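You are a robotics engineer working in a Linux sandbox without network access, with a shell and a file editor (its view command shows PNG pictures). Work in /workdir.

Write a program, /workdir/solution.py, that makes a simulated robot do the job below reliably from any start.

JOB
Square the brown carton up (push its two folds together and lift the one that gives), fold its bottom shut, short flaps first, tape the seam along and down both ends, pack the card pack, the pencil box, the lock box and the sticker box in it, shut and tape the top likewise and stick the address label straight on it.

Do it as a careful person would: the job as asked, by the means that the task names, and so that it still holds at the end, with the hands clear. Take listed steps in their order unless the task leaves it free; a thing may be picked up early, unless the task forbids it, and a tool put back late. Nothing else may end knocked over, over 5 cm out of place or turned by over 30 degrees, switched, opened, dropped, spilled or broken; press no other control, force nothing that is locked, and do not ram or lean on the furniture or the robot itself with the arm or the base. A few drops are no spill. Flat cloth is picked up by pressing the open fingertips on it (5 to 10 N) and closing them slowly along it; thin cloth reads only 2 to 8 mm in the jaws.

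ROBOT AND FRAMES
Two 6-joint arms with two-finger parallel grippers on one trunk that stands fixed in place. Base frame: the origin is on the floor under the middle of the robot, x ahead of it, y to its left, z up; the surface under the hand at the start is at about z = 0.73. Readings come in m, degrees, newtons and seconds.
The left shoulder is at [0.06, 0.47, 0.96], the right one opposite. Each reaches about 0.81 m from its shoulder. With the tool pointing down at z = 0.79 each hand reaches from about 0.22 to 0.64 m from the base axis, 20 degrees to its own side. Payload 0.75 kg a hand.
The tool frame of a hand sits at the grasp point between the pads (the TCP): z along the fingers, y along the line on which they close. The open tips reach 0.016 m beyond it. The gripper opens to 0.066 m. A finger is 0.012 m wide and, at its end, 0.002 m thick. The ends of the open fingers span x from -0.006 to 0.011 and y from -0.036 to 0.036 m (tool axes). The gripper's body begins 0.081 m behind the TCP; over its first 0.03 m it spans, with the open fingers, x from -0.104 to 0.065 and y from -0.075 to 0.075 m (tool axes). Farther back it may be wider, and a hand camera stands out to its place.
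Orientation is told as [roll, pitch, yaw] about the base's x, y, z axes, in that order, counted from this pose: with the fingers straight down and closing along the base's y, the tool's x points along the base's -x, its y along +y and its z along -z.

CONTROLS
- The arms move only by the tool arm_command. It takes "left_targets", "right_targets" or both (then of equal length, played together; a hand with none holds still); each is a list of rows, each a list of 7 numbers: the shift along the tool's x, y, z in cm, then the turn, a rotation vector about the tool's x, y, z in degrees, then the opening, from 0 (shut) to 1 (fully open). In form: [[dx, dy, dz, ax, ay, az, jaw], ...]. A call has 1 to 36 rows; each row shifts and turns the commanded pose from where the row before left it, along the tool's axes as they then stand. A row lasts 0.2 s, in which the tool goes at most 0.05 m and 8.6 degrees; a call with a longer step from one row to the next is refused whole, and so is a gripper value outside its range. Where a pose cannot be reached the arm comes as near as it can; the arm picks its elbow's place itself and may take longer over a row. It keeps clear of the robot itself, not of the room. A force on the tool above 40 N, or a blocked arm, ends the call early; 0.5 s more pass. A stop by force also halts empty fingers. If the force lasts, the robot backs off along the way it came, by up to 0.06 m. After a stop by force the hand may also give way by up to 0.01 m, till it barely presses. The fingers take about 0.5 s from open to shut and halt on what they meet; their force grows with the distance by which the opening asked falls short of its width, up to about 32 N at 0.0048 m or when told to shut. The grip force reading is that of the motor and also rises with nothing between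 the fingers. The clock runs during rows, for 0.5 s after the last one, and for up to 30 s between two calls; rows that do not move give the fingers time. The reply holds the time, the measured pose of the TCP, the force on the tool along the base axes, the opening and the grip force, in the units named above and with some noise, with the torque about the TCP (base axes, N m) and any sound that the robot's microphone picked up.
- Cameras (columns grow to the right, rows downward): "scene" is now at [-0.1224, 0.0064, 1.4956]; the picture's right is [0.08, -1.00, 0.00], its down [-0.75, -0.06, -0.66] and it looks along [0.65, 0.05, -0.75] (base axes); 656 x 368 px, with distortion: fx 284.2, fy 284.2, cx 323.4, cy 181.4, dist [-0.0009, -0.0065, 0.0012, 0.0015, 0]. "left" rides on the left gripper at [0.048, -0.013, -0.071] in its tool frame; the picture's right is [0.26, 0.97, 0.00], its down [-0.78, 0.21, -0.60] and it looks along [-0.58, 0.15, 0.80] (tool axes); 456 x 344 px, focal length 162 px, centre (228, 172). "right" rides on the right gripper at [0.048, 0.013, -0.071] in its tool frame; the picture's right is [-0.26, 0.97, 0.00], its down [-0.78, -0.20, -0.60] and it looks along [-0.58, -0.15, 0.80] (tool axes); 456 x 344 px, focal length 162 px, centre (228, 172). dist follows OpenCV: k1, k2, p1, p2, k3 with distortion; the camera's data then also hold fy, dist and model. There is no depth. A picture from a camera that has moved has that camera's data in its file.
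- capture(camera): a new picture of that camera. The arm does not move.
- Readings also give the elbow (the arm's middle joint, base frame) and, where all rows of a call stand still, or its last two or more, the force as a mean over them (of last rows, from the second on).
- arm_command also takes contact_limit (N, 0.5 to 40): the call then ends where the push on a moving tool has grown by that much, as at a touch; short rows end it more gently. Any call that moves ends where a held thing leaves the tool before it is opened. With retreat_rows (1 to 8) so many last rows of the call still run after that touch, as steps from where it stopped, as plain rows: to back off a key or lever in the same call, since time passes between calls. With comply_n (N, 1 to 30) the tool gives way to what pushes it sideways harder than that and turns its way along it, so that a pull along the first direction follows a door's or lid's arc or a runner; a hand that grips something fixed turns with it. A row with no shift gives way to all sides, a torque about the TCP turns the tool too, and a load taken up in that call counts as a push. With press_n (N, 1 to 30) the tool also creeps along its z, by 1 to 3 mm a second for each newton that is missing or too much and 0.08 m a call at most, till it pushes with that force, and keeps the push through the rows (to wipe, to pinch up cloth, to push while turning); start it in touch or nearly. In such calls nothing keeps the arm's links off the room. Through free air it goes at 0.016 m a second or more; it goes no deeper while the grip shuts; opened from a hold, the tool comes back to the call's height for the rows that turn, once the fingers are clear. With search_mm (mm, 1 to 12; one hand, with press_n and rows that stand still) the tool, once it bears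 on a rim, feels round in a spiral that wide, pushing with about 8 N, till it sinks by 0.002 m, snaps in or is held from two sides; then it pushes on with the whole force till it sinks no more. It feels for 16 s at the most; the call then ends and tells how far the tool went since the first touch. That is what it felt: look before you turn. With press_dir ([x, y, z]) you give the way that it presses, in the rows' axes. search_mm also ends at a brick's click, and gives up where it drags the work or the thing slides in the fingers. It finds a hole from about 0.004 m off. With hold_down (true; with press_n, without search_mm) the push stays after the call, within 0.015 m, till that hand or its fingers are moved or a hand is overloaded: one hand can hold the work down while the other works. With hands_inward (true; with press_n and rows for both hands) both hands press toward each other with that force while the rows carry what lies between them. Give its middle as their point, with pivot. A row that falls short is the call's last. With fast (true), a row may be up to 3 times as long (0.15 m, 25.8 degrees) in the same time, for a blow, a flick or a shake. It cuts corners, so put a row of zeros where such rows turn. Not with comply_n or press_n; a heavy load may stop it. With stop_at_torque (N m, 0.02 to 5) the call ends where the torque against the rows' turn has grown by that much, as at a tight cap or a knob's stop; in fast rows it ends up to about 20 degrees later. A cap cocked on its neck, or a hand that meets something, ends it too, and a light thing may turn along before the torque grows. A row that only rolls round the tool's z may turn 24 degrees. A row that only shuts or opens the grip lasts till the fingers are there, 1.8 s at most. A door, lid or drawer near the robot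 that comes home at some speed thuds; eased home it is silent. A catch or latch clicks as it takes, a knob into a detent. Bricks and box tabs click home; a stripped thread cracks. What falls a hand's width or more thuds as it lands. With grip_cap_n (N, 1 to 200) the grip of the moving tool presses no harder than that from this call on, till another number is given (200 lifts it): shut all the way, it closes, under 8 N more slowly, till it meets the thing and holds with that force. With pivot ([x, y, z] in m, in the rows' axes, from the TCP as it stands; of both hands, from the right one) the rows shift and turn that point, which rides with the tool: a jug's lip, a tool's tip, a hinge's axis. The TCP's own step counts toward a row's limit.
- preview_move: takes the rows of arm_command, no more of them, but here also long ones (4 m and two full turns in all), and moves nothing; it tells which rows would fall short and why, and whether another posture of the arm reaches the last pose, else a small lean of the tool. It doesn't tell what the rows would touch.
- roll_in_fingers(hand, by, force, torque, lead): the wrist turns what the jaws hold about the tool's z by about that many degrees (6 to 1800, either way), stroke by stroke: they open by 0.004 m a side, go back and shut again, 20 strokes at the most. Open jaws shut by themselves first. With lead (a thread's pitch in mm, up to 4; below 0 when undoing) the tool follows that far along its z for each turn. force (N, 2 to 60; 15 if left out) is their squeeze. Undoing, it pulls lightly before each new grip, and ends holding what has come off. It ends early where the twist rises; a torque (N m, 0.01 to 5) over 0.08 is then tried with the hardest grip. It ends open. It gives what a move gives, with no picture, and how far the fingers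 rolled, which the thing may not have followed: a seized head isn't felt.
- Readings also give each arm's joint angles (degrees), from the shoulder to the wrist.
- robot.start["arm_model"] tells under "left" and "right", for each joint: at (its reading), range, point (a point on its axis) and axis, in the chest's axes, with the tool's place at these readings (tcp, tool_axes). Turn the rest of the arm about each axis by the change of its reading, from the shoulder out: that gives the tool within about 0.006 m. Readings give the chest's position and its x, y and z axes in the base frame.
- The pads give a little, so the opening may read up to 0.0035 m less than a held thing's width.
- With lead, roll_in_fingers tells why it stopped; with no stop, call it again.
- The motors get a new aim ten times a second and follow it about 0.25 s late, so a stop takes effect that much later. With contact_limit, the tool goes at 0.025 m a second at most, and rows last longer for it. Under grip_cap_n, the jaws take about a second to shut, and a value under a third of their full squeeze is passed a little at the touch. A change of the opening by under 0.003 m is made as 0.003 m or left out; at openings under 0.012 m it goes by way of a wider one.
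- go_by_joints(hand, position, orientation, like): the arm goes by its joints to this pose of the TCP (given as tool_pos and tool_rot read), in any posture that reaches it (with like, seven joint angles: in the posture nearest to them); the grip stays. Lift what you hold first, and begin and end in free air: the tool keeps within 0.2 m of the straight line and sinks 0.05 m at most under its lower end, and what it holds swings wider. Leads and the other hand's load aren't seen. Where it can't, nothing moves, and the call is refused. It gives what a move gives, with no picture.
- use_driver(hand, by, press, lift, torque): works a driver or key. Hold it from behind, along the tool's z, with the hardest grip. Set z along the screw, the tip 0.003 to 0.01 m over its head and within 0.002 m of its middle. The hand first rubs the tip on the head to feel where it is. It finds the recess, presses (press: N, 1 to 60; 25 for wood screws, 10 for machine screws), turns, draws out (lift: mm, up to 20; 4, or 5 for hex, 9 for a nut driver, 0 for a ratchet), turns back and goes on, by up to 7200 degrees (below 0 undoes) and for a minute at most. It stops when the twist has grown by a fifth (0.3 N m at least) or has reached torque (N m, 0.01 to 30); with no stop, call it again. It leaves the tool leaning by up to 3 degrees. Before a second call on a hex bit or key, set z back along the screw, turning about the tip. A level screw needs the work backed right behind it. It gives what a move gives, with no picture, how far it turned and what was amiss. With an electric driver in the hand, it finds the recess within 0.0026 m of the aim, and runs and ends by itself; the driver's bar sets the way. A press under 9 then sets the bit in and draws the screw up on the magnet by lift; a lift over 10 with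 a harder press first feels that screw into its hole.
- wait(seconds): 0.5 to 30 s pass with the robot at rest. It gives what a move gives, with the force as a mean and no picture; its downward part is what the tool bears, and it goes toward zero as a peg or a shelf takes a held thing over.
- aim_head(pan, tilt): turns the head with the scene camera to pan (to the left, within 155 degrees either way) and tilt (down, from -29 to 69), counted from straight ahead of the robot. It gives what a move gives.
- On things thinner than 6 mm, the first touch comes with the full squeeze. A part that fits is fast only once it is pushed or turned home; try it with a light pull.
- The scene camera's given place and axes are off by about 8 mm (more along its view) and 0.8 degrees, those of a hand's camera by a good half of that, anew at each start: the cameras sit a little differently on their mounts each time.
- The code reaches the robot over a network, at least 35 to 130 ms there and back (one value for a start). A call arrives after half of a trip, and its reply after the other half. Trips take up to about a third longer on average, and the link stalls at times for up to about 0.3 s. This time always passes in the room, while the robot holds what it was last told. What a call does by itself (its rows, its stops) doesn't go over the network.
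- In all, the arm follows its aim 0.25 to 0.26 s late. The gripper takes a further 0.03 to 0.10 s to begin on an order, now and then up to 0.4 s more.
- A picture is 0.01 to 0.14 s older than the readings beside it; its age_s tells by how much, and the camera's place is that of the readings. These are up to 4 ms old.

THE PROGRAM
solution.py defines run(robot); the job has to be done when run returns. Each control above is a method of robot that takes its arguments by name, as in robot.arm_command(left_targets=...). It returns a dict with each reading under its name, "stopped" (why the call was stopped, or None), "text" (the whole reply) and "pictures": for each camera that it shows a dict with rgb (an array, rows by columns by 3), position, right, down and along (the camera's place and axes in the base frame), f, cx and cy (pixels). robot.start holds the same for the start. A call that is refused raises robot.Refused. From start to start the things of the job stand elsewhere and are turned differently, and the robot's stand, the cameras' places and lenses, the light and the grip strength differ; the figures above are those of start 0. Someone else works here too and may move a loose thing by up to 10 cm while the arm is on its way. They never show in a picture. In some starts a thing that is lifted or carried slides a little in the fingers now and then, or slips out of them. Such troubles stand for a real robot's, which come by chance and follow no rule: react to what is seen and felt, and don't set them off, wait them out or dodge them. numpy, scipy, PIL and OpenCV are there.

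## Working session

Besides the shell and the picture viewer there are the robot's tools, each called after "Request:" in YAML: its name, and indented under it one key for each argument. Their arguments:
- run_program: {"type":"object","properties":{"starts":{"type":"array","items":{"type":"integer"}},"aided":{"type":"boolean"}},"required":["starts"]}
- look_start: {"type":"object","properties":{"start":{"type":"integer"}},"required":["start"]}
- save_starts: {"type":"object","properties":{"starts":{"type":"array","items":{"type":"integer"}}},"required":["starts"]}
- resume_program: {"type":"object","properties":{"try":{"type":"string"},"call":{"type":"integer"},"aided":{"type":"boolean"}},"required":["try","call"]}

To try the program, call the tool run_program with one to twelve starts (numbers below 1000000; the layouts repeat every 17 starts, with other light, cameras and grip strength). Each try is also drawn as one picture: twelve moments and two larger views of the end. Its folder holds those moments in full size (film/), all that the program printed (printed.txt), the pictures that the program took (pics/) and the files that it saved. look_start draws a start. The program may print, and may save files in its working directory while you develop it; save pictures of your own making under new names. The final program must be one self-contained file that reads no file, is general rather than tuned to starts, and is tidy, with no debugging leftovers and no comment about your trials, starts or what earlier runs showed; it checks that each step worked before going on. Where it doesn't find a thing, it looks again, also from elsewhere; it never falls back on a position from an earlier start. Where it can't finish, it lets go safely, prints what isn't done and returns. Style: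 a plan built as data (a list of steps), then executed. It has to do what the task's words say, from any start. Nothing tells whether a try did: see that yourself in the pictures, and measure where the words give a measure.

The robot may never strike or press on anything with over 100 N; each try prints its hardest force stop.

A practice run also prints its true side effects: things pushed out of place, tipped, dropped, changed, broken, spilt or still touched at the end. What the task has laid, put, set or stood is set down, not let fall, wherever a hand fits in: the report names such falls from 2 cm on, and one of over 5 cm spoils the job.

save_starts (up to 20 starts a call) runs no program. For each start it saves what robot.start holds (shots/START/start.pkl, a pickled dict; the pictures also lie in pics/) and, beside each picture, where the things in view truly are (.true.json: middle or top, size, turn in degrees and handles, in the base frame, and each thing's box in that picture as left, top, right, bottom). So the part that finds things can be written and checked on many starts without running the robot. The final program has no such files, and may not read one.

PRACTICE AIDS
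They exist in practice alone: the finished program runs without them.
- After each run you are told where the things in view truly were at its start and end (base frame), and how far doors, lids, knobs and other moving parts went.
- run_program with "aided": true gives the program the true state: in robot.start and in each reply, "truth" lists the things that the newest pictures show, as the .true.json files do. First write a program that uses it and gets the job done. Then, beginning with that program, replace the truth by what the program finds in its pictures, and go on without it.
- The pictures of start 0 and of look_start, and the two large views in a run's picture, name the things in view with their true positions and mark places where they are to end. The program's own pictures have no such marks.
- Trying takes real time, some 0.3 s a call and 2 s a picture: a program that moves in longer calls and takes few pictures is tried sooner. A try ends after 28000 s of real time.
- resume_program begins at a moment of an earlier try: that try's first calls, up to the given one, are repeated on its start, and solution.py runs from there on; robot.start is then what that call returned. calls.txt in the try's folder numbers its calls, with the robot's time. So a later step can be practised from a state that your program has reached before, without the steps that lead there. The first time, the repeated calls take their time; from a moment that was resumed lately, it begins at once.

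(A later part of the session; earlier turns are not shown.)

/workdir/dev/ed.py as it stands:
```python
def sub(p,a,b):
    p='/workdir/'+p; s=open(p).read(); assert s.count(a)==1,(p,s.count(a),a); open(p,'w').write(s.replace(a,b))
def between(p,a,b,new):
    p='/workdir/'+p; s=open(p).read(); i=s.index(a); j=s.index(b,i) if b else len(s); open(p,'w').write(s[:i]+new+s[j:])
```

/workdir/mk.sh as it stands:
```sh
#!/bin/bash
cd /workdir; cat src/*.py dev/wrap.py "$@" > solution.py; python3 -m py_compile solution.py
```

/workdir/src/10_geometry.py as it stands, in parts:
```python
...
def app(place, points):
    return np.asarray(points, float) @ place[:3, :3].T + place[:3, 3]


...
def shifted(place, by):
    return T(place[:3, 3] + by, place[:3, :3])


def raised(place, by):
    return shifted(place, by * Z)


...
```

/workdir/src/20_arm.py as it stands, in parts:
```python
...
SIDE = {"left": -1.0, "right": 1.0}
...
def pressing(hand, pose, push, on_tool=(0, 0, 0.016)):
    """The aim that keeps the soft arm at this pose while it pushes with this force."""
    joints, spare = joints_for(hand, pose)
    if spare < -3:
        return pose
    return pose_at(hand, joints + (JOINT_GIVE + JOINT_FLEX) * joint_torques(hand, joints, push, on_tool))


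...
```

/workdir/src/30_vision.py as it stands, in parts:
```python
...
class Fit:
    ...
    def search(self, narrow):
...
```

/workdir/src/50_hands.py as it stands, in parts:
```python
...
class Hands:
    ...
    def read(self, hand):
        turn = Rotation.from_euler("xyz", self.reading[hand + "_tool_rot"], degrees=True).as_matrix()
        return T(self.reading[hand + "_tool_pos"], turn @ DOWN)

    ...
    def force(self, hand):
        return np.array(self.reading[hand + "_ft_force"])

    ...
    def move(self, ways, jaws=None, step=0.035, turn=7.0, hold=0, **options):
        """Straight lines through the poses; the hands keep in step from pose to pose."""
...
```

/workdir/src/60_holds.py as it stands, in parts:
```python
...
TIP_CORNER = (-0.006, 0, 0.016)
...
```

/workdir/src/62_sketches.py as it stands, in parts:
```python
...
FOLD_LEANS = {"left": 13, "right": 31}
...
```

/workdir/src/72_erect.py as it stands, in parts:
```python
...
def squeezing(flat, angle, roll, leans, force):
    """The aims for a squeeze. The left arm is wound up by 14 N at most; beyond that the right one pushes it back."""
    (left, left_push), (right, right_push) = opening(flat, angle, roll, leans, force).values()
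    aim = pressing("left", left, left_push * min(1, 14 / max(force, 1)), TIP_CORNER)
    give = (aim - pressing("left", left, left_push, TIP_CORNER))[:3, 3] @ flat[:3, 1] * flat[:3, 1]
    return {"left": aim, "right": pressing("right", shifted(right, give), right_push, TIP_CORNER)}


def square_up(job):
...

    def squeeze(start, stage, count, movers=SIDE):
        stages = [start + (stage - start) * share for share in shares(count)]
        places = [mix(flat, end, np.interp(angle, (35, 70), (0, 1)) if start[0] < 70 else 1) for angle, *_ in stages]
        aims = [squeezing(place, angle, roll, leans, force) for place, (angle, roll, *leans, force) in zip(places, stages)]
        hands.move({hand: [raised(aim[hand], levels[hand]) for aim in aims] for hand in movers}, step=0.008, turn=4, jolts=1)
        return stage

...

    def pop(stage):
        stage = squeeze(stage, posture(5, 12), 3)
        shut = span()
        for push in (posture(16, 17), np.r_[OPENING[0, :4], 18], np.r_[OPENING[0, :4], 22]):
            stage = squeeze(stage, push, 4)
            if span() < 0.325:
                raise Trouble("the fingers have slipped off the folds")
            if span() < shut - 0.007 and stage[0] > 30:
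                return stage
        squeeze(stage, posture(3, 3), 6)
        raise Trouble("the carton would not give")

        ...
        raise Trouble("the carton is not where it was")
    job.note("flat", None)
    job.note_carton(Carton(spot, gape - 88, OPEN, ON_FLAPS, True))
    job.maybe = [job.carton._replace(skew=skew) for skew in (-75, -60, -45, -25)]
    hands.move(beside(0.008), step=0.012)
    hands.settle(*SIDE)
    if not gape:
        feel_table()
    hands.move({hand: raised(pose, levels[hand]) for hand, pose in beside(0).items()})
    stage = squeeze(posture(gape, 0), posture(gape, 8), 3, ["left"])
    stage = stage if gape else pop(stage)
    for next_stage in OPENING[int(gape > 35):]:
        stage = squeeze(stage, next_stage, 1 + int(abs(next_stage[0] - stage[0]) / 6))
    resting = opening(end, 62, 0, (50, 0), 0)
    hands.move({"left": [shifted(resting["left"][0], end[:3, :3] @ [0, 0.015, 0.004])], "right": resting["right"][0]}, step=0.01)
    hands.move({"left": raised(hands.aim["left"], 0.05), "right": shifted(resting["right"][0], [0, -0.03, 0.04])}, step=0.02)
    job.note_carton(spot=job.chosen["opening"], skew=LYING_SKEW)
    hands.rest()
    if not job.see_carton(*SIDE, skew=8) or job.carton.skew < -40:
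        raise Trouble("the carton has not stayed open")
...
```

```bash
cd /workdir && cat src/62_sketches.py src/20_arm.py; python3 - <<'E'
import re,glob
for f in sorted(glob.glob('runs/12[189]_*/log.txt')):
    t=open(f).read()
    for m in re.finditer(r'\] square the carton up\n(.*?)(?=\n== )',t,re.S):
        L=m[1].split('\n'); sq=[l for l in L if ' squeeze:' in l]; ft=[l for l in L if 'feel_table' in l]
        if not sq: continue
        g=lambda l:re.search(r' l (\S+) e (\S+)',l).groups()
        print(f[5:16],'feel',*g(ft[-1]),'|',*[' '.join(g(l))+' |' for l in sq[:3]],'STOP'*m[1].count('STOP'),'FAIL' if 'Trouble' in m[1] else '')
E
```

```text
# ---------------------------------------------------------------- the room that the steps take up

Sketch = namedtuple("Sketch", "poses points feet")
FLAP_HANDS = ("left", "left", "right", "right")
FOLD_LEANS = {"left": 13, "right": 31}
OPENING = np.array([[35, 0, 20, 20, 12], [80, 0, 45, 10, 8], [105, 12, 55, 0, 8], [135, 25, 70, 0, 8], [110, 8, 60, 0, 6], [85, 0, 50, 0, 2]])
LYING_SKEW = -20.0
TOGGLE_OUT = ((0.032, -0.005, 0.005, 25, 5), (0.012, -0.015, 0.04, 15, 10), (-0.005, -0.03, 0.075, 12, 15), (-0.01, -0.04, 0.12, 12, 15))
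STANDING, SPREAD = T([0.012, 0.009, 0], Rz(-45)), -27.0
FLIP_HEIGHT, FLIP_PITCH = 0.022, 26.0
STACKS = {"card pack": (0.0505, None), "pencil box": (-0.0505, None), "lock box": (-0.041, "pencil box"), "sticker box": (0.041, "card pack")}
GUN_POINTS = np.vstack([box_points(raised(place, -TABLE - GUN_HEIGHT), size) for place, size in boxes_of("gun", [0, 0, 0])])


def sketch(poses, points, feet):
    """What a step takes up round the origin of its spot: (hand, pose, jaw), further points, and points that need the table under them."""
    return Sketch([pose[:2] for pose in poses], np.vstack([hand_points(*pose[1:]) for pose in poses] + points), feet)


def carton_points(turn, height, flaps=OPEN, skew=0.0, lying=False):
    return box_points(*carton_box(Carton([0, 0, turn], skew, flaps, height, lying))) - TABLE * Z


def diagonal(spot, height, flipped=False):
    """The line through two upright edges of the carton round which it is turned over."""
    return raised(on_table(spot), height) @ T(turn=Rz(90 + (DIAGONAL if flipped else -DIAGONAL)))


def popping_sketch():
    poses = [(hand, fold_touch(T(), hand, y, z, FOLD_LEANS[hand]), 0.7) for hand, y in zip(SIDE, (0.123, -0.275)) for z in (0.002, 0.05)]
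    poses.append(("left", shifted(fold_touch(T(), "left", 0.08, 0.012, FOLD_LEANS["left"]), -0.02 * X), 0.7))
    return sketch(poses, [box_points(FLAT_MIDDLE, FLAT_SIZE)], rectangle(FLAT_MIDDLE, (0.07, 0.36)))


def opening_sketch():
    poses = [(hand, pose, 0.7) for angle, roll, *leans, force in OPENING[1:] for hand, (pose, _) in opening(T(), angle, roll, leans, force).items()]
    pinch = raised(place_of(Carton([0, 0, 0], LYING_SKEW, OPEN, ON_FLAPS, True)), -TABLE) @ roof_pinch(LYING_SKEW)
    poses += [("right", shifted(pinch, by), 1) for by in ([0, 0, 0], [-0.028, 0, -0.025])]
    return sketch(poses, [carton_points(0, ON_FLAPS, skew=LYING_SKEW, lying=True)], rectangle(T(), (0.13, 0.21)))


def working_sketch():
    poses, points = [], [carton_points(turn, ON_FLAPS) for turn in (-45, -30, -15, 0)]
    for height, rest in ((ON_FLAPS, 0), (ON_BOTTOM, SPREAD)):
        place = T(height * Z)
        poses += [(hand, flap_pinch(place, flap, angle)[0], 0.5) for flap, hand in enumerate(FLAP_HANDS) for angle in ((rest, 92), (0, 112))[flap % 2]]
        poses += [("left", flap_pinch(place, 0, angle, firm=1)[0], 0.5) for angle in (rest, 45)]
        poses += [("right", toggle(place, 0.045, 0, -0.02), 1), ("left", holding(place, -0.018, 0.04), 0), ("left", holding(place, 0.045, 0.06), 0)]
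        guns = [gun_at(place, *at) for at in ((-0.135, 0.07, 82), (-0.12, 0.005, 82), (0, 0.06, 55), (0.121, 0.045, 30), (0.121, 0.01, 30))]
        poses += [("right", gun @ GUN_HANGING, 0.33) for gun in guns]
        points += [app(gun, GUN_POINTS) for gun in guns] + [carton_points(0, height, (rest, 0, rest, 0))]
    line = raised(diagonal([0, 0, 0], ON_FLAPS - FLIP_HEIGHT), -TABLE)
    poses += [(hand, corner_grip(line, hand, 0, FLIP_PITCH, off), 1) for hand in SIDE for off in (0, 0.04)]
    stood = raised(STANDING, ON_FLAPS)
    poses += [("right", stood @ roof_pinch(LYING_SKEW, 0), 1), ("left", flap_pinch(stood, 1, 0, LYING_SKEW)[0], 1)]
    return sketch(poses, points, rectangle(T(), (0.07, 0.14)))


def packing_sketch():
    place, line = T(ON_BOTTOM * Z), raised(diagonal([0, 0, 0], ON_BOTTOM + FLIP_HEIGHT, True), -TABLE)
    poses = [(hand, corner_grip(line, hand, 180, -FLIP_PITCH, off), 1) for hand in SIDE for off in (0, 0.04)]
    poses += [("left", stack_place(place, y, 0.06) @ item_grip(0, 10, 0.014), 1) for y in (0.05, -0.05)]
    poses += [(hand, spreading(place, hand, angle), 0) for hand in SIDE for angle in (0, -70)]
    poses += [(FLAP_HANDS[flap], flap_pinch(place, flap, 0)[0], 1) for flap in (1, 3)]
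    return sketch(poses, [carton_points(turn, ON_BOTTOM) for turn in (0, 30)], rectangle(T(), (0.07, 0.12)))


SKETCHES = {"popping": popping_sketch(), "opening": opening_sketch(), "working": working_sketch(), "packing": packing_sketch()}


# ---------------------------------------------------------------- the arms' build

SIDE = {"left": -1.0, "right": 1.0}
OTHER = {"left": "right", "right": "left"}
UPPER_ARM, FOREARM, HAND, ELBOW_BEND = 0.3059, 0.3, 0.1997, 11.31
JOINT_RANGE = np.array([[-175, 175], [-104, 70], [2, 158], [-175, 175], [6, 126], [-175, 175]], float)
JOINT_GIVE = np.array([0.6, 0.22, 0.3, 0.9, 0.35, 2.5])  # degrees per N m
JOINT_FLEX = np.array([0.0, 0.1, 0.0, 0.6, 0.0, 0.0])  # the same, but hidden from the motors
JOINT_LAG = np.array([0.26, 0.5, 0.5, 0.15, 0.13, 0.37])  # friction keeps a joint this far behind
JOINT_SAG = np.array([0.0, 1.87, 2.08, 4.3, 3.2, 0.0])  # degrees per metre of lever of the hand's own weight
WIDE_OPEN = 0.066
HAND_BODY = np.array([[x, y, -depth] for x, half, depths in (
    (0.065, 0.03, (0.055, 0.09)), (0.04, 0.03, (0.055,)), (-0.104, 0.025, (0.089, 0.12)), (-0.082, 0.025, (0.089,)),
    (-0.06, 0.025, (0.089, 0.12)), (0.02, 0.075, (0.081, 0.111)), (-0.02, 0.075, (0.081, 0.111)), (0.03, 0.04, (0.081,)),
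    (-0.03, 0.04, (0.081,)), (0.035, 0.035, (0.14, 0.17, 0.2)), (-0.035, 0.035, (0.14, 0.17, 0.2)))
    for y in (-half, 0, half) for depth in depths])


def shoulder(hand):
    return np.array([0.06, -0.47 * SIDE[hand], 0.96])


def chain(hand, joints):
    """The tool's pose, and a point and the axis of each joint."""
    side, top = SIDE[hand], shoulder(hand)
    waist = Rz(side * joints[0])
    elbow = top + UPPER_ARM * (waist @ Ry(joints[1] + ELBOW_BEND))[:, 2]
    fore = waist @ Ry(joints[1] + joints[2])
    wrist = elbow + FOREARM * fore[:, 2]
    bent = fore @ Rz(side * joints[3]) @ Ry(joints[4])
    tool = bent @ Rz(side * joints[5])
    axes = np.array([side * Z, waist[:, 1], waist[:, 1], side * fore[:, 2], bent[:, 1], side * tool[:, 2]])
    return T(wrist + HAND * tool[:, 2], tool), np.array([top, top, elbow, wrist, wrist, wrist]), axes


def pose_at(hand, joints):
    return chain(hand, joints)[0]


def joints_for(hand, pose):
    """The joints that give this pose, or the nearest to it, and how many degrees they have to spare."""
    side = SIDE[hand]
    wrist = pose[:3, 3] - HAND * pose[:3, 2] - shoulder(hand)
    reach = np.linalg.norm(wrist)
    cosine = min(1.0, (reach ** 2 - UPPER_ARM ** 2 - FOREARM ** 2) / (2 * UPPER_ARM * FOREARM))
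    elbow = np.arccos(max(cosine, -1))
    lean = np.arctan2(np.hypot(*wrist[:2]), wrist[2]) - np.arctan2(FOREARM * np.sin(elbow), UPPER_ARM + FOREARM * cosine)
    waist, lean, elbow = np.degrees([np.arctan2(wrist[1], wrist[0]), lean, elbow])
    rest = (Rz(waist) @ Ry(lean + elbow)).T @ pose[:3, :3]
    roll, bend, spin = np.degrees([np.arctan2(rest[1, 2], rest[0, 2]), np.arccos(np.clip(rest[2, 2], -1, 1)),
                                   np.arctan2(rest[2, 1], -rest[2, 0])])
    joints = np.array([side * waist, lean - ELBOW_BEND, elbow + ELBOW_BEND, side * roll, bend, side * spin])
    spare = min((joints - JOINT_RANGE[:, 0]).min(), (JOINT_RANGE[:, 1] - joints).min(), (0.602 - reach) * 600)
    return joints, spare


def joint_torques(hand, joints, force, on_tool):
    """What a force on a point of the tool does to the joints."""
    pose, points, axes = chain(hand, joints)
    return np.cross(axes, app(pose, on_tool) - points) @ np.asarray(force, float)


def pressing(hand, pose, push, on_tool=(0, 0, 0.016)):
    """The aim that keeps the soft arm at this pose while it pushes with this force."""
    joints, spare = joints_for(hand, pose)
    if spare < -3:
        return pose
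    return pose_at(hand, joints + (JOINT_GIVE + JOINT_FLEX) * joint_torques(hand, joints, push, on_tool))


def finger_points(jaw):
    half = jaw * WIDE_OPEN / 2
    return np.array([[x * (0.006 + 0.28 * back), side * (half + 0.003 + 0.27 * back), 0.016 - back]
                     for back in np.linspace(0, 0.072, 5) for x in (-1, 1) for side in (-1, 1)])


def hand_points(pose, jaw):
    return app(pose, np.vstack([HAND_BODY, finger_points(jaw)]))


def forearm_points(hand, joints):
    elbow, wrist = chain(hand, joints)[1][2:4]
    return elbow + (wrist - elbow) * np.linspace(0, 1, 9)[:, None]


def off_the_robot(points):
    """How far points keep from the plate that the arms stand on."""
    return np.maximum(points[..., 0] - 0.185, points[..., 2] - 0.86).min()


121_start52 feel 435,2,746 3,-1,4 | 428,-32,748 0,-0,3 | 430,-30,748 7,9,-2 | 430,-28,747 9,14,-5 |  
121_start53 feel 283,42,746 -0,0,4 | 281,11,749 -2,2,0 | 280,11,749 -1,7,-3 | 281,11,749 1,11,-6 |  
121_start54 feel 403,-16,748 2,0,5 | 384,-49,748 14,6,3 | 387,-49,748 29,15,1 | 392,-44,748 39,25,-1 |  
121_start55 feel 327,20,747 3,1,4 | 317,-15,748 2,1,1 | 317,-15,749 7,7,-2 | 322,-12,749 13,13,-5 |  
121_start57 feel 460,15,747 2,-1,4 | 447,-19,747 18,7,4 | 447,-19,747 29,18,2 | 448,-15,747 36,27,-0 |  
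121_start58 feel 359,-37,749 1,-1,6 | 344,-72,751 1,-1,3 | 346,-70,750 10,7,-1 | 347,-68,750 14,13,-4 |  
121_start59 feel 435,18,745 -1,1,3 | 422,-21,746 3,1,2 | 425,-17,746 14,14,-1 | 428,-15,746 21,20,-3 |  
121_start60 feel 442,0,748 1,-2,5 | 423,-30,748 15,10,4 | 425,-29,749 29,21,3 | 428,-25,748 39,30,1 |  
121_start61 feel 291,80,746 -1,2,3 | 297,52,749 -3,4,0 | 297,52,749 -4,10,-4 | 297,54,749 -5,14,-6 | STOP 
121_start62 feel 340,141,748 1,3,5 | 337,105,751 4,2,1 | 337,105,751 5,8,-1 | 340,108,750 9,14,-4 |  
121_start63 feel 304,28,749 -0,-1,7 | 293,-5,751 -1,-1,1 | 293,-5,751 2,5,-2 | 295,-2,751 7,12,-5 |  
121_start65 feel 421,35,750 3,-1,7 | 406,-3,751 3,-0,2 | 409,0,751 13,11,-1 | 410,3,751 18,19,-4 |  
128_start61 feel 293,78,746 2,1,3 | 299,47,750 -1,-0,1 | 300,45,752 -1,3,-1 | 302,41,755 -0,1,-0 |  FAIL
128_start61 feel 285,89,746 -1,-1,3 | 295,60,750 0,0,0 | 296,59,751 -1,5,-2 | 296,57,753 -1,5,-3 |  FAIL
128_start61 feel 275,106,746 -1,1,3 | 286,81,750 -1,5,1 | 286,80,750 -3,10,-3 | 286,81,750 -4,13,-6 | STOP 
128_start64 feel 306,20,746 -1,-0,3 | 309,-12,749 1,-0,1 | 310,-12,749 3,5,-2 | 310,-11,749 4,9,-5 |  
128_start66 feel 405,-21,746 0,-0,3 | 386,-57,746 5,2,2 | 390,-56,746 18,11,-0 | 395,-51,746 28,21,-3 |  
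128_start67 feel 446,24,748 -0,1,5 | 428,-12,748 9,6,3 | 432,-11,748 23,17,1 | 433,-9,748 29,24,-1 |  
128_start68 feel 366,72,748 1,-1,5 | 353,37,748 2,1,0 | 354,39,748 9,10,-2 | 357,41,748 14,16,-4 |  
128_start69 feel 431,0,748 -1,-1,5 | 425,-35,749 -2,-2,2 | 429,-33,749 6,7,-2 | 429,-32,749 8,11,-5 |  
128_start70 feel 291,35,746 -1,-1,4 | 287,3,749 -2,-0,0 | 290,2,750 2,5,-2 | 290,4,749 3,10,-5 |  
128_start71 feel 407,-19,749 5,-3,7 | 383,-51,750 12,5,3 | 385,-49,750 25,15,1 | 392,-45,750 38,24,-1 |  
128_start73 feel 376,-33,749 -1,1,6 | 361,-71,751 1,-2,3 | 363,-69,750 10,7,-1 | 366,-65,749 17,15,-4 |  
128_start74 feel 451,18,748 -0,-1,5 | 433,-18,748 9,5,4 | 438,-16,749 25,17,2 | 438,-14,749 30,24,-0 |  
128_start75 feel 363,-39,747 1,-1,4 | 348,-76,748 2,-2,2 | 349,-75,748 10,6,-1 | 353,-71,747 17,13,-5 |  
129_start55 feel 328,21,746 -0,1,4 | 318,-15,748 0,-0,0 | 319,-14,748 6,7,-3 | 321,-11,748 10,13,-5 |  
129_start69 feel 418,1,748 -2,-0,6 | 414,-34,749 -1,-2,2 | 414,-32,749 4,7,-2 | 415,-31,750 6,12,-5 |  
129_start72 feel 337,20,748 -0,1,5 | 326,-17,749 -1,-1,0 | 327,-15,749 6,8,-3 | 330,-13,748 10,13,-6 |  
129_start76 feel 440,15,748 4,-1,5 | 424,-20,748 7,3,2 | 426,-18,748 16,14,-1 | 427,-16,749 21,20,-3 |  
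129_start77 feel 443,3,749 5,-1,7 | 422,-29,750 18,9,4 | 425,-29,750 33,20,2 | 430,-23,750 44,31,0 |  
129_start78 feel 296,77,746 -0,2,4 | 303,65,746 0,0,0 | STOPSTOP FAIL
129_start78 feel 298,75,746 0,0,4 | 305,43,751 0,-2,2 | 305,43,752 -0,3,-1 | 308,39,755 1,2,-0 |  FAIL
129_start78 feel 289,82,746 -0,-1,4 | 297,54,752 -1,1,3 | 297,56,752 -1,8,-1 | 297,47,755 -2,2,-1 | STOP FAIL
129_start78 feel 300,88,746 -1,1,4 | 304,58,751 -4,2,1 | 305,57,751 -3,6,-2 | 308,53,755 -1,5,-1 | STOP FAIL
129_start79 feel 330,142,748 1,1,5 | 323,106,749 -1,-0,0 | 324,106,750 3,6,-2 | 328,109,749 7,13,-4 |  
129_start80 feel 295,32,749 -0,2,6 | 287,-3,753 -1,-0,2 | 288,-6,754 4,3,-0 | 288,-7,755 6,5,-1 |  FAIL
129_start80 feel 288,41,749 -1,-1,6 | 281,8,752 -1,-1,1 | 282,7,753 3,5,-1 | 282,8,753 5,9,-4 |  FAIL
129_start80 feel 287,53,749 -1,-0,6 | 281,21,752 -1,1,1 | 281,20,753 3,6,-1 | 282,21,753 5,11,-4 | STOP 
129_start81 feel 307,21,746 0,-2,4 | 307,-9,749 -0,0,1 | 308,-10,750 2,5,-3 | 308,-9,749 3,9,-6 |  
129_start82 feel 420,35,749 1,-3,6 | 406,0,751 3,1,3 | 407,1,751 11,11,0 | 412,6,751 19,20,-3 |  
129_start83 feel 409,-20,744 2,-0,2 | 386,-58,744 3,1,2 | 391,-55,745 18,12,-0 | 394,-53,745 25,19,-3 |  
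129_start84 feel 456,21,748 4,-1,6 | 435,-14,748 11,6,3 | 438,-12,749 24,17,1 | 442,-8,748 34,27,-1 |  
```

```bash
cd /workdir && python3 - <<'E'
exec(open('/workdir/dev/ed.py').read())
sub('src/72_erect.py','''    """The aims for a squeeze. The left arm is wound up by 14 N at most; beyond that the right one pushes it back."""''',
'''    """The aims for a squeeze. The left arm is wound up by 14 N at most; beyond that the right one pushes it back.

    Until the carton gives, the left fingertips stay down on the table, whatever the force.
    """''')
sub('src/72_erect.py','''    return {"left": aim, "right": pressing(''','''    lift = max(0, app(aim - left, TIP_CORNER)[2]) * (angle <= 35)
    return {"left": raised(aim, -lift), "right": pressing(''')
sub('src/72_erect.py','''    def squeeze(start, stage, count, movers=SIDE):''','''    def squeeze(start, stage, count):''')
sub('src/72_erect.py','''for aim in aims] for hand in movers}''','''for aim in aims] for hand in SIDE}''')
sub('src/72_erect.py','''    def pop(stage):''','''    def close_in():
        """Just over the table, the left hand pushes the carton up against the right one."""
        hands.move({hand: raised(pose, levels[hand] + 0.001 * (hand == "left")) for hand, pose in beside(0).items()})
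        aim = shifted(squeezing(flat, gape, 0, FOLD_LEANS.values(), 8)["left"], -0.004 * flat[:3, 1])
        hands.move({"left": raised(aim, app(hands.aim["left"] - aim, TIP_CORNER)[2])}, step=0.008, turn=4, jolts=1)
        return posture(gape, 8)

    def pop(stage):''')
sub('src/72_erect.py','''    hands.move({hand: raised(pose, levels[hand]) for hand, pose in beside(0).items()})
    stage = squeeze(posture(gape, 0), posture(gape, 8), 3, ["left"])
    stage = stage if gape else pop(stage)
''','''    stage = close_in() if gape else pop(close_in())
''')
E
grep -n "def app" -A4 src/10_geometry.py; grep -h "\[4\] square" runs/129_start{78,80,77,81}/log.txt runs/128_start61/log.txt; cat rs.sh; ./rs.sh "129_start78:69 129_start80:$(grep -m1 '\[4\] square' runs/129_start80/log.txt | cut -d' ' -f2) 128_start61:66 129_start77:$(grep -m1 '\[4\] square' runs/129_start77/log.txt | cut -d' ' -f2)" "TRUTH=False; STOP='stand'"
```

```text
57:def app(place, points):
58-    return np.asarray(points, float) @ place[:3, :3].T + place[:3, 3]
59-
60-
61-def unit(vector):
== 69 [4] square the carton up
== 101 [4] square the carton up
== 132 [4] square the carton up
== 172 [4] square the carton up
== 206 [4] square the carton up
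== 52 [4] square the carton up
== 85 [4] square the carton up
== 117 [4] square the carton up
== 71 [4] square the carton up
== 88 [4] square the carton up
== 66 [4] square the carton up
== 98 [4] square the carton up
== 129 [4] square the carton up
#!/bin/bash
# rs.sh "RUN:CALL RUN:CALL ..." [python lines] : build solution.py with the jobs of those step marks; prints the calls to resume from
cd /workdir; echo "$2" > /tmp/opt.py; ./mk.sh /tmp/opt.py
python3 - <<PY
import pickle,base64,glob,io,sys
import solution as S
out=[]
for e in "$1".split():
    run,n=e.split(':'); n=int(n); d=glob.glob('runs/'+run)[0]; M=pickle.load(open(d+'/marks.pkl','rb'))
    job=S.Unpick(io.BytesIO(M[n])).load()[0]; first=min(M)
    L=[i for i in pickle.load(open(d+'/log.pkl','rb')) if i[0] not in('joints','start')]
    t=[r['t'] for _,_,r in L[:n-first] if 't' in r]; t=t[-1] if t else job.hands.reading['t']
    print(d,n,'t',t); out.append((t,base64.b64encode(M[n]).decode(),[list(r['pictures']['scene']['position']) for _,_,r in L if 'scene' in r['pictures']][-1]))
open('solution.py','a').write('\nINIT=%r\n'%out)
PY
runs/129_start78 69 t 138.7
runs/129_start80 52 t 106.5
runs/128_start61 66 t 124.8
runs/129_start77 71 t 141.0
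```

Request:
resume_program:
  try: "129_start78"
  call: 69
  aided: true

```text
start 78: the program ran to its end; ended at 183 s after 27 calls; force stops 0; side effects: none; picture: runs/130_start78/film.png
truly, at the start (base frame, m): brown carton middle [0.315, -0.118, 0.732], turned -70.0 degrees; card pack middle [0.396, 0.122, 0.742], turned 142.0 degrees; brown carton inside top [0.278, -0.132, 0.808], turned -70.0 degrees; pencil box middle [0.384, 0.336, 0.739], turned -3.0 degrees; lock box middle [0.345, 0.268, 0.746], turned 172.0 degrees; sticker box middle [0.587, 0.023, 0.744], turned 108.0 degrees; address label middle [0.533, 0.146, 0.806], turned -81.0 degrees; brown carton left wall middle [0.304, -0.09, 0.738], turned to 2.0 degrees (shut 90.0, open 0.0); brown carton left top flap middle [0.379, -0.062, 0.738], turned to 0.0 degrees (shut 90.0, open 0.0); brown carton front top flap middle [0.394, -0.089, 0.732], turned to 0.0 degrees (shut 90.0, open 0.0); brown carton left bottom flap middle [0.229, -0.118, 0.738], turned to 0.0 degrees (shut 90.0, open 0.0); label feeder middle [0.585, 0.154, 0.767], turned -81.0 degrees; brown carton front bottom flap middle [0.236, -0.147, 0.732], turned to 0.0 degrees (shut 90.0, open 0.0); brown carton back wall middle [0.367, -0.259, 0.741], turned to 178.0 degrees (shut 90.0, open 0.0); brown carton back top flap middle [0.445, -0.23, 0.741], turned to 0.0 degrees (shut 90.0, open 0.0); brown carton back bottom flap middle [0.288, -0.288, 0.741], turned to 0.0 degrees (shut 90.0, open 0.0)
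truly, at the end (base frame, m): brown carton middle [0.438, -0.122, 0.732], turned -81.0 degrees; card pack middle [0.503, 0.324, 0.742], turned -1.0 degrees; pencil box middle [0.384, 0.336, 0.739], turned -3.0 degrees; lock box middle [0.345, 0.268, 0.746], turned 172.0 degrees; sticker box middle [0.403, 0.182, 0.744], turned 153.0 degrees; address label middle [0.533, 0.146, 0.806], turned -81.0 degrees; brown carton back bottom flap middle [0.366, -0.201, 0.87], turned to 0.0 degrees (shut 90.0, open 0.0); brown carton right bottom flap middle [0.382, -0.273, 0.8], turned to -0.0 degrees (shut 90.0, open 0.0); brown carton back wall middle [0.449, -0.188, 0.87], turned to 116.6 degrees (shut 90.0, open 0.0); brown carton right wall middle [0.461, -0.26, 0.8], turned to 63.4 degrees (shut 90.0, open 0.0); brown carton back top flap middle [0.532, -0.175, 0.87], turned to 0.0 degrees (shut 90.0, open 0.0); red tape gun middle [0.425, -0.508, 0.759], turned 1.0 degrees; brown carton right top flap middle [0.54, -0.247, 0.8], turned to 0.2 degrees (shut 90.0, open 0.0); brown carton front bottom flap middle [0.356, -0.135, 0.732], turned to 0.2 degrees (shut 90.0, open 0.0); brown carton left bottom flap middle [0.348, -0.062, 0.802], turned to 0.0 degrees (shut 90.0, open 0.0); brown carton left wall middle [0.427, -0.05, 0.802], turned to 63.4 degrees (shut 90.0, open 0.0)
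truly, parts that move: brown carton left wall turns from 90 (shut) to 0 (open) degrees: 2 at the start, 2 to 135 on the way, 63.4 at the end; brown carton left top flap turns from 90 (shut) to 0 (open) degrees: 0 at the start, 0 to 0 on the way, 0 at the end; brown carton front top flap turns from 90 (shut) to 0 (open) degrees: 0 at the start, 0 to 4 on the way, 0.9 at the end; brown carton left bottom flap turns from 90 (shut) to 0 (open) degrees: 0 at the start, 0 to 0 on the way, 0 at the end; brown carton front bottom flap turns from 90 (shut) to 0 (open) degrees: 0 at the start, 0 to 0.2 on the way, 0.2 at the end; brown carton back wall turns from 90 (shut) to 0 (open) degrees: 178 at the start, 45 to 178 on the way, 116.6 at the end; brown carton back top flap turns from 90 (shut) to 0 (open) degrees: 0 at the start, 0 to 0 on the way, 0 at the end; brown carton back bottom flap turns from 90 (shut) to 0 (open) degrees: 0 at the start, 0 to 0 on the way, 0 at the end
```

Request:
resume_program:
  try: "129_start80"
  call: 52
  aided: true

```text
start 80: the program ran to its end; ended at 151 s after 27 calls; force stops 0; side effects: none; picture: runs/131_start80/film.png
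truly, at the start (base frame, m): brown carton middle [0.387, -0.075, 0.732], turned -90.0 degrees; card pack middle [0.282, 0.125, 0.742], turned -87.0 degrees; brown carton inside top [0.347, -0.075, 0.808], turned -90.0 degrees; pencil box middle [0.469, 0.301, 0.739], turned 163.0 degrees; lock box middle [0.365, 0.3, 0.746], turned 152.0 degrees; sticker box middle [0.468, 0.176, 0.744], turned 128.0 degrees; address label middle [0.53, 0.16, 0.806], turned -90.0 degrees; brown carton left bottom flap middle [0.307, -0.045, 0.738], turned to 0.0 degrees (shut 90.0, open 0.0); brown carton left wall middle [0.387, -0.045, 0.738], turned to 2.0 degrees (shut 90.0, open 0.0); brown carton front bottom flap middle [0.303, -0.075, 0.732], turned to 0.0 degrees (shut 90.0, open 0.0); brown carton left top flap middle [0.467, -0.045, 0.738], turned to 0.0 degrees (shut 90.0, open 0.0); brown carton back wall middle [0.387, -0.225, 0.741], turned to 178.0 degrees (shut 90.0, open 0.0); brown carton back bottom flap middle [0.303, -0.225, 0.741], turned to 0.0 degrees (shut 90.0, open 0.0); brown carton front top flap middle [0.471, -0.075, 0.732], turned to 0.0 degrees (shut 90.0, open 0.0); brown carton back top flap middle [0.471, -0.225, 0.741], turned to 0.0 degrees (shut 90.0, open 0.0); label feeder middle [0.583, 0.16, 0.767], turned -90.0 degrees
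truly, at the end (base frame, m): brown carton middle [0.42, -0.097, 0.732], turned -81.0 degrees; card pack middle [0.596, 0.319, 0.742], turned -179.0 degrees; pencil box middle [0.469, 0.301, 0.739], turned 163.0 degrees; lock box middle [0.365, 0.3, 0.746], turned 152.0 degrees; sticker box middle [0.468, 0.176, 0.744], turned 128.0 degrees; address label middle [0.53, 0.16, 0.806], turned -90.0 degrees; brown carton right bottom flap middle [0.36, -0.239, 0.804], turned to -0.0 degrees (shut 90.0, open 0.0); brown carton back bottom flap middle [0.344, -0.158, 0.877], turned to 0.0 degrees (shut 90.0, open 0.0); brown carton right wall middle [0.439, -0.227, 0.804], turned to 70.8 degrees (shut 90.0, open 0.0); brown carton back wall middle [0.427, -0.146, 0.877], turned to 109.2 degrees (shut 90.0, open 0.0); red tape gun middle [0.406, -0.476, 0.759], turned 10.0 degrees; brown carton right top flap middle [0.518, -0.215, 0.804], turned to 0.2 degrees (shut 90.0, open 0.0); brown carton back top flap middle [0.51, -0.133, 0.877], turned to 0.0 degrees (shut 90.0, open 0.0); brown carton front bottom flap middle [0.337, -0.11, 0.732], turned to 0.7 degrees (shut 90.0, open 0.0); brown carton left bottom flap middle [0.328, -0.028, 0.805], turned to 0.0 degrees (shut 90.0, open 0.0); brown carton left wall middle [0.407, -0.016, 0.805], turned to 70.8 degrees (shut 90.0, open 0.0)
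truly, parts that move: brown carton left bottom flap turns from 90 (shut) to 0 (open) degrees: 0 at the start, 0 to 0 on the way, 0 at the end; brown carton left wall turns from 90 (shut) to 0 (open) degrees: 2 at the start, 2 to 135 on the way, 70.8 at the end; brown carton front bottom flap turns from 90 (shut) to 0 (open) degrees: 0 at the start, 0 to 0.8 on the way, 0.7 at the end; brown carton left top flap turns from 90 (shut) to 0 (open) degrees: 0 at the start, 0 to 0 on the way, 0 at the end; brown carton back wall turns from 90 (shut) to 0 (open) degrees: 178 at the start, 45 to 178 on the way, 109.2 at the end; brown carton back bottom flap turns from 90 (shut) to 0 (open) degrees: 0 at the start, 0 to 0 on the way, 0 at the end; brown carton front top flap turns from 90 (shut) to 0 (open) degrees: 0 at the start, 0 to 3.6 on the way, 0.8 at the end; brown carton back top flap turns from 90 (shut) to 0 (open) degrees: 0 at the start, 0 to 0 on the way, 0 at the end
```

Request:
resume_program:
  try: "128_start61"
  call: 66
  aided: true

```text
start 61: the program ran to its end; ended at 167 s after 27 calls; force stops 0; side effects: none; picture: runs/132_start61/film.png
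truly, at the start (base frame, m): card pack middle [0.396, 0.122, 0.742], turned 142.0 degrees; brown carton inside top [0.278, -0.132, 0.808], turned -70.0 degrees; pencil box middle [0.384, 0.336, 0.739], turned -3.0 degrees; lock box middle [0.345, 0.268, 0.746], turned 172.0 degrees; sticker box middle [0.587, 0.023, 0.744], turned 108.0 degrees; address label middle [0.533, 0.146, 0.806], turned -81.0 degrees; brown carton left wall middle [0.304, -0.09, 0.738], turned to 2.0 degrees (shut 90.0, open 0.0); brown carton left top flap middle [0.379, -0.062, 0.738], turned to 0.0 degrees (shut 90.0, open 0.0); brown carton left bottom flap middle [0.229, -0.118, 0.738], turned to 0.0 degrees (shut 90.0, open 0.0); brown carton front top flap middle [0.394, -0.089, 0.732], turned to 0.0 degrees (shut 90.0, open 0.0); brown carton front bottom flap middle [0.236, -0.147, 0.732], turned to 0.0 degrees (shut 90.0, open 0.0); brown carton back wall middle [0.367, -0.259, 0.741], turned to 178.0 degrees (shut 90.0, open 0.0); brown carton back top flap middle [0.445, -0.23, 0.741], turned to 0.0 degrees (shut 90.0, open 0.0); brown carton back bottom flap middle [0.288, -0.288, 0.741], turned to 0.0 degrees (shut 90.0, open 0.0); label feeder middle [0.585, 0.154, 0.767], turned -81.0 degrees
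truly, at the end (base frame, m): brown carton middle [0.447, -0.119, 0.732], turned -81.0 degrees; card pack middle [0.502, 0.323, 0.742], turned -1.0 degrees; brown carton inside top [0.408, -0.125, 0.808], turned -81.0 degrees; pencil box middle [0.384, 0.336, 0.739], turned -3.0 degrees; lock box middle [0.345, 0.268, 0.746], turned 172.0 degrees; sticker box middle [0.409, 0.197, 0.744], turned 159.0 degrees; address label middle [0.533, 0.146, 0.806], turned -81.0 degrees; brown carton back bottom flap middle [0.375, -0.196, 0.871], turned to 0.0 degrees (shut 90.0, open 0.0); brown carton right bottom flap middle [0.391, -0.269, 0.8], turned to -0.0 degrees (shut 90.0, open 0.0); brown carton back wall middle [0.458, -0.182, 0.871], turned to 115.6 degrees (shut 90.0, open 0.0); brown carton right wall middle [0.47, -0.256, 0.801], turned to 64.4 degrees (shut 90.0, open 0.0); red tape gun middle [0.425, -0.508, 0.759], turned 1.0 degrees; brown carton back top flap middle [0.541, -0.169, 0.871], turned to 0.0 degrees (shut 90.0, open 0.0); brown carton right top flap middle [0.549, -0.243, 0.8], turned to 0.1 degrees (shut 90.0, open 0.0); brown carton front bottom flap middle [0.365, -0.132, 0.732], turned to 0.1 degrees (shut 90.0, open 0.0); brown carton left bottom flap middle [0.357, -0.058, 0.802], turned to 0.0 degrees (shut 90.0, open 0.0)
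truly, parts that move: brown carton left wall turns from 90 (shut) to 0 (open) degrees: 2 at the start, 2 to 135 on the way, 64.4 at the end; brown carton left top flap turns from 90 (shut) to 0 (open) degrees: 0 at the start, 0 to 0 on the way, 0 at the end; brown carton left bottom flap turns from 90 (shut) to 0 (open) degrees: 0 at the start, 0 to 0 on the way, 0 at the end; brown carton front top flap turns from 90 (shut) to 0 (open) degrees: 0 at the start, 0 to 3.4 on the way, 1 at the end; brown carton front bottom flap turns from 90 (shut) to 0 (open) degrees: 0 at the start, 0 to 0.1 on the way, 0.1 at the end; brown carton back wall turns from 90 (shut) to 0 (open) degrees: 178 at the start, 45 to 178 on the way, 115.6 at the end; brown carton back top flap turns from 90 (shut) to 0 (open) degrees: 0 at the start, 0 to 0 on the way, 0 at the end; brown carton back bottom flap turns from 90 (shut) to 0 (open) degrees: 0 at the start, 0 to 0 on the way, 0 at the end
```

Request:
resume_program:
  try: "129_start77"
  call: 71
  aided: true

```text
start 77: the program ran to its end; ended at 188 s after 27 calls; force stops 0; side effects: none; picture: runs/133_start77/film.png
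truly, at the start (base frame, m): brown carton middle [0.41, -0.137, 0.732], turned -111.0 degrees; card pack middle [0.446, 0.098, 0.742], turned 72.0 degrees; brown carton inside top [0.373, -0.123, 0.808], turned -111.0 degrees; pencil box middle [0.336, 0.124, 0.739], turned 105.0 degrees; lock box middle [0.49, 0.228, 0.746], turned 178.0 degrees; sticker box middle [0.289, 0.297, 0.744], turned -57.0 degrees; address label middle [0.526, 0.091, 0.806], turned -101.0 degrees; brown carton left bottom flap middle [0.346, -0.081, 0.738], turned to 0.0 degrees (shut 90.0, open 0.0); brown carton front bottom flap middle [0.332, -0.107, 0.732], turned to 0.0 degrees (shut 90.0, open 0.0); brown carton left wall middle [0.421, -0.109, 0.738], turned to 2.0 degrees (shut 90.0, open 0.0); brown carton back bottom flap middle [0.279, -0.247, 0.741], turned to 0.0 degrees (shut 90.0, open 0.0); label feeder middle [0.578, 0.081, 0.767], turned -101.0 degrees; brown carton back wall middle [0.357, -0.277, 0.741], turned to 178.0 degrees (shut 90.0, open 0.0); brown carton left top flap middle [0.496, -0.137, 0.738], turned to 0.0 degrees (shut 90.0, open 0.0); brown carton front top flap middle [0.489, -0.167, 0.732], turned to 0.0 degrees (shut 90.0, open 0.0); brown carton back top flap middle [0.436, -0.307, 0.741], turned to 0.0 degrees (shut 90.0, open 0.0)
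truly, at the end (base frame, m): brown carton middle [0.409, -0.134, 0.732], turned -80.0 degrees; card pack middle [0.379, 0.247, 0.742], turned 31.0 degrees; pencil box middle [0.597, 0.273, 0.739], turned 0.0 degrees; lock box middle [0.49, 0.228, 0.746], turned 178.0 degrees; sticker box middle [0.289, 0.297, 0.744], turned -57.0 degrees; address label middle [0.526, 0.091, 0.805], turned -101.0 degrees; brown carton back bottom flap middle [0.336, -0.205, 0.874], turned to 0.0 degrees (shut 90.0, open 0.0); brown carton right bottom flap middle [0.352, -0.281, 0.802], turned to -0.0 degrees (shut 90.0, open 0.0); brown carton back wall middle [0.418, -0.191, 0.874], turned to 112.7 degrees (shut 90.0, open 0.0); brown carton right wall middle [0.431, -0.268, 0.802], turned to 67.3 degrees (shut 90.0, open 0.0); brown carton back top flap middle [0.501, -0.177, 0.874], turned to 0.0 degrees (shut 90.0, open 0.0); brown carton right top flap middle [0.51, -0.255, 0.802], turned to 0.3 degrees (shut 90.0, open 0.0); red tape gun middle [0.406, -0.575, 0.759], turned 22.0 degrees; brown carton front bottom flap middle [0.326, -0.148, 0.732], turned to 0.1 degrees (shut 90.0, open 0.0); brown carton left bottom flap middle [0.317, -0.071, 0.804], turned to 0.0 degrees (shut 90.0, open 0.0); brown carton left wall middle [0.396, -0.058, 0.804], turned to 67.3 degrees (shut 90.0, open 0.0)
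truly, parts that move: brown carton left bottom flap turns from 90 (shut) to 0 (open) degrees: 0 at the start, 0 to 0 on the way, 0 at the end; brown carton front bottom flap turns from 90 (shut) to 0 (open) degrees: 0 at the start, 0 to 0.1 on the way, 0.1 at the end; brown carton left wall turns from 90 (shut) to 0 (open) degrees: 2 at the start, 2 to 135 on the way, 67.3 at the end; brown carton back bottom flap turns from 90 (shut) to 0 (open) degrees: 0 at the start, 0 to 0 on the way, 0 at the end; brown carton back wall turns from 90 (shut) to 0 (open) degrees: 178 at the start, 45 to 178 on the way, 112.7 at the end; brown carton left top flap turns from 90 (shut) to 0 (open) degrees: 0 at the start, 0 to 0 on the way, 0 at the end; brown carton front top flap turns from 90 (shut) to 0 (open) degrees: 0 at the start, 0 to 4.3 on the way, 1.1 at the end; brown carton back top flap turns from 90 (shut) to 0 (open) degrees: 0 at the start, 0 to 0 on the way, 0 at the end
```

```bash
cd /workdir && for r in 130 131 132 133; do echo "--- $r"; grep -h "close_in\|squeeze\|Trouble\|STOP\|OWN" runs/${r}_*/log.txt | cut -c1-130 | head -9;  grep -h "Trouble\|OWN" runs/${r}_*/log.txt; done
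```

```text
--- 130
#79 151s close_in:move l 295,79,746 e -2,4,-0 F -0,1,1 g 46.4 | r 436,-317,748 e 2,-1,1 F -3,-0,4 g 45.6 | 
#80 152s close_in:move l 307,44,747 e 1,3,0 F -3,7,2 g 46.4 | 
#81 154s squeeze:move l 307,43,746 e 2,3,1 F -0,5,11 g 46.4 | r 433,-312,749 e 10,-19,-3 F 8,-9,-4 g 45.6 | 
#82 156s squeeze:move l 307,43,746 e 1,6,1 F -7,16,12 g 46.4 | r 431,-309,777 e 16,-34,-3 F 7,-16,-2 g 45.6 | 
#83 158s squeeze:move l 307,45,747 e -1,8,-0 F -3,6,8 g 46.4 | r 424,-286,829 e 21,-37,3 F 4,-18,6 g 46.0 | 
#84 160s squeeze:move l 306,45,747 e -0,6,-0 F -1,4,3 g 46.4 | r 424,-286,830 e 12,-21,3 F 2,-8,1 g 46.0 | 
#85 165s squeeze:move l 423,0,751 e 2,8,-5 F 0,3,1 g 46.8 | r 473,-250,896 e 9,-9,8 F -3,-6,7 g 45.6 | 
#86 168s squeeze:move l 419,-8,778 e -2,3,-9 F 4,-4,-7 g 46.8 | r 459,-207,898 e 4,-4,2 F -5,-5,0 g 46.0 | 
#87 170s squeeze:move l 422,-19,821 e 0,6,-10 F -1,2,-4 g 46.8 | r 457,-172,896 e 11,-15,3 F -3,-8,2 g 46.0 | 
   OWN at 442,-122,9 skew -27 flaps 2,1,-1,2
--- 131
#62 119s close_in:move l 296,30,749 e 0,-1,0 F 1,-1,-2 g 46.5 | r 298,-385,747 e 0,-1,1 F -2,-2,6 g 46.2 | 
#63 120s close_in:move l 292,-3,749 e 5,4,-0 F -3,6,4 g 46.5 | 
#64 122s squeeze:move l 289,-5,749 e 6,4,1 F 0,4,8 g 46.5 | r 298,-381,749 e 5,-7,-2 F 2,-10,-5 g 45.9 | 
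#65 124s squeeze:move l 291,-5,749 e 8,7,1 F -3,14,14 g 46.5 | r 297,-377,777 e 5,-16,-4 F 4,-17,0 g 45.9 | 
#66 126s squeeze:move l 291,-3,749 e 6,9,-0 F -1,8,10 g 46.5 | r 300,-353,829 e 7,-21,-0 F -4,-22,8 g 46.5 | 
#67 127s squeeze:move l 291,-3,750 e 4,6,-0 F 0,2,4 g 46.8 | r 300,-353,830 e 5,-10,1 F 1,-10,4 g 45.9 | 
#68 133s squeeze:move l 397,15,751 e -6,2,-7 F -1,2,0 g 47.0 | r 454,-232,894 e 10,-10,6 F -3,-7,8 g 46.2 | 
#69 136s squeeze:move l 401,13,779 e -2,4,-10 F 4,-3,-6 g 46.8 | r 439,-188,894 e 4,-4,-2 F -6,-7,0 g 45.9 | 
#70 138s squeeze:move l 401,1,821 e -2,5,-13 F 1,1,-4 g 46.8 | r 440,-154,894 e 14,-15,1 F -2,-11,2 g 46.2 | 
   OWN at 416,-108,7 skew -18 flaps -3,-2,1,0
--- 132
#76 137s close_in:move l 290,77,746 e -1,-1,-0 F 0,-1,-2 g 45.9 | r 437,-311,749 e -3,-2,1 F -1,-1,-1 g 46.5 | 
#77 138s close_in:move l 303,50,746 e 1,6,-0 F -4,9,7 g 45.9 | 
#78 140s squeeze:move l 301,47,746 e 0,4,1 F -5,10,10 g 45.9 | r 436,-305,750 e 7,-20,-2 F 8,-8,-4 g 46.5 | 
#79 142s squeeze:move l 301,47,746 e -1,7,1 F -7,15,15 g 45.9 | r 435,-301,780 e 16,-33,-0 F 10,-13,-1 g 46.5 | 
#80 144s squeeze:move l 301,48,746 e -2,8,-0 F -6,8,11 g 45.9 | r 427,-278,831 e 21,-36,5 F 6,-16,6 g 46.5 | 
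#81 146s squeeze:move l 300,49,746 e -2,6,-0 F -2,3,5 g 45.9 | r 426,-278,832 e 10,-20,5 F -1,-8,1 g 46.5 | 
#82 151s squeeze:move l 424,-2,751 e 3,6,-4 F -1,3,1 g 45.9 | r 470,-248,897 e 6,-7,8 F -4,-6,4 g 46.5 | 
#83 153s squeeze:move l 421,-6,776 e -1,5,-10 F 5,-4,-6 g 45.9 | r 458,-207,899 e 2,-5,3 F -7,-5,0 g 46.5 | 
#84 155s squeeze:move l 425,-18,819 e 2,8,-11 F 2,2,-5 g 45.9 | r 454,-170,898 e 8,-13,4 F -4,-10,2 g 46.5 | 
   OWN at 450,-120,9 skew -26 flaps 2,0,1,4
--- 133
#81 154s close_in:move l 441,4,749 e 3,0,-0 F 6,-6,-2 g 46.7 | r 304,-388,748 e 1,1,0 F -4,-5,9 g 47.0 | 
#82 156s close_in:move l 422,-28,750 e 18,14,0 F 1,7,5 g 47.0 | 
#83 158s squeeze:move l 421,-28,750 e 29,20,3 F 1,9,7 g 46.4 | r 306,-389,750 e -0,-9,-4 F -4,-9,-3 g 46.1 | 
#84 160s squeeze:move l 426,-22,750 e 39,31,2 F 1,15,6 g 46.7 | r 312,-380,778 e 1,-18,-7 F -8,-20,-2 g 45.8 | 
#85 162s squeeze:move l 430,-19,750 e 39,33,-0 F 8,8,7 g 47.4 | r 322,-355,832 e 2,-22,-2 F -11,-26,12 g 46.1 | 
#86 164s squeeze:move l 429,-21,750 e 32,27,0 F 1,9,1 g 46.7 | r 315,-356,831 e -0,-5,-1 F 2,-4,0 g 46.1 | 
#87 170s squeeze:move l 403,-2,750 e 1,5,-9 F 1,2,-2 g 47.0 | r 454,-247,897 e 9,-5,8 F -2,-4,10 g 45.8 | 
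#88 173s squeeze:move l 400,-9,780 e -2,1,-10 F 4,-3,-7 g 47.0 | r 441,-209,895 e 4,-5,-2 F -4,-6,1 g 46.1 | 
#89 175s squeeze:move l 403,-18,821 e -1,6,-12 F -1,6,-3 g 47.4 | r 442,-178,893 e 15,-19,-1 F -0,-11,3 g 46.7 | 
   OWN at 410,-133,9 skew -23 flaps -0,1,1,1
```

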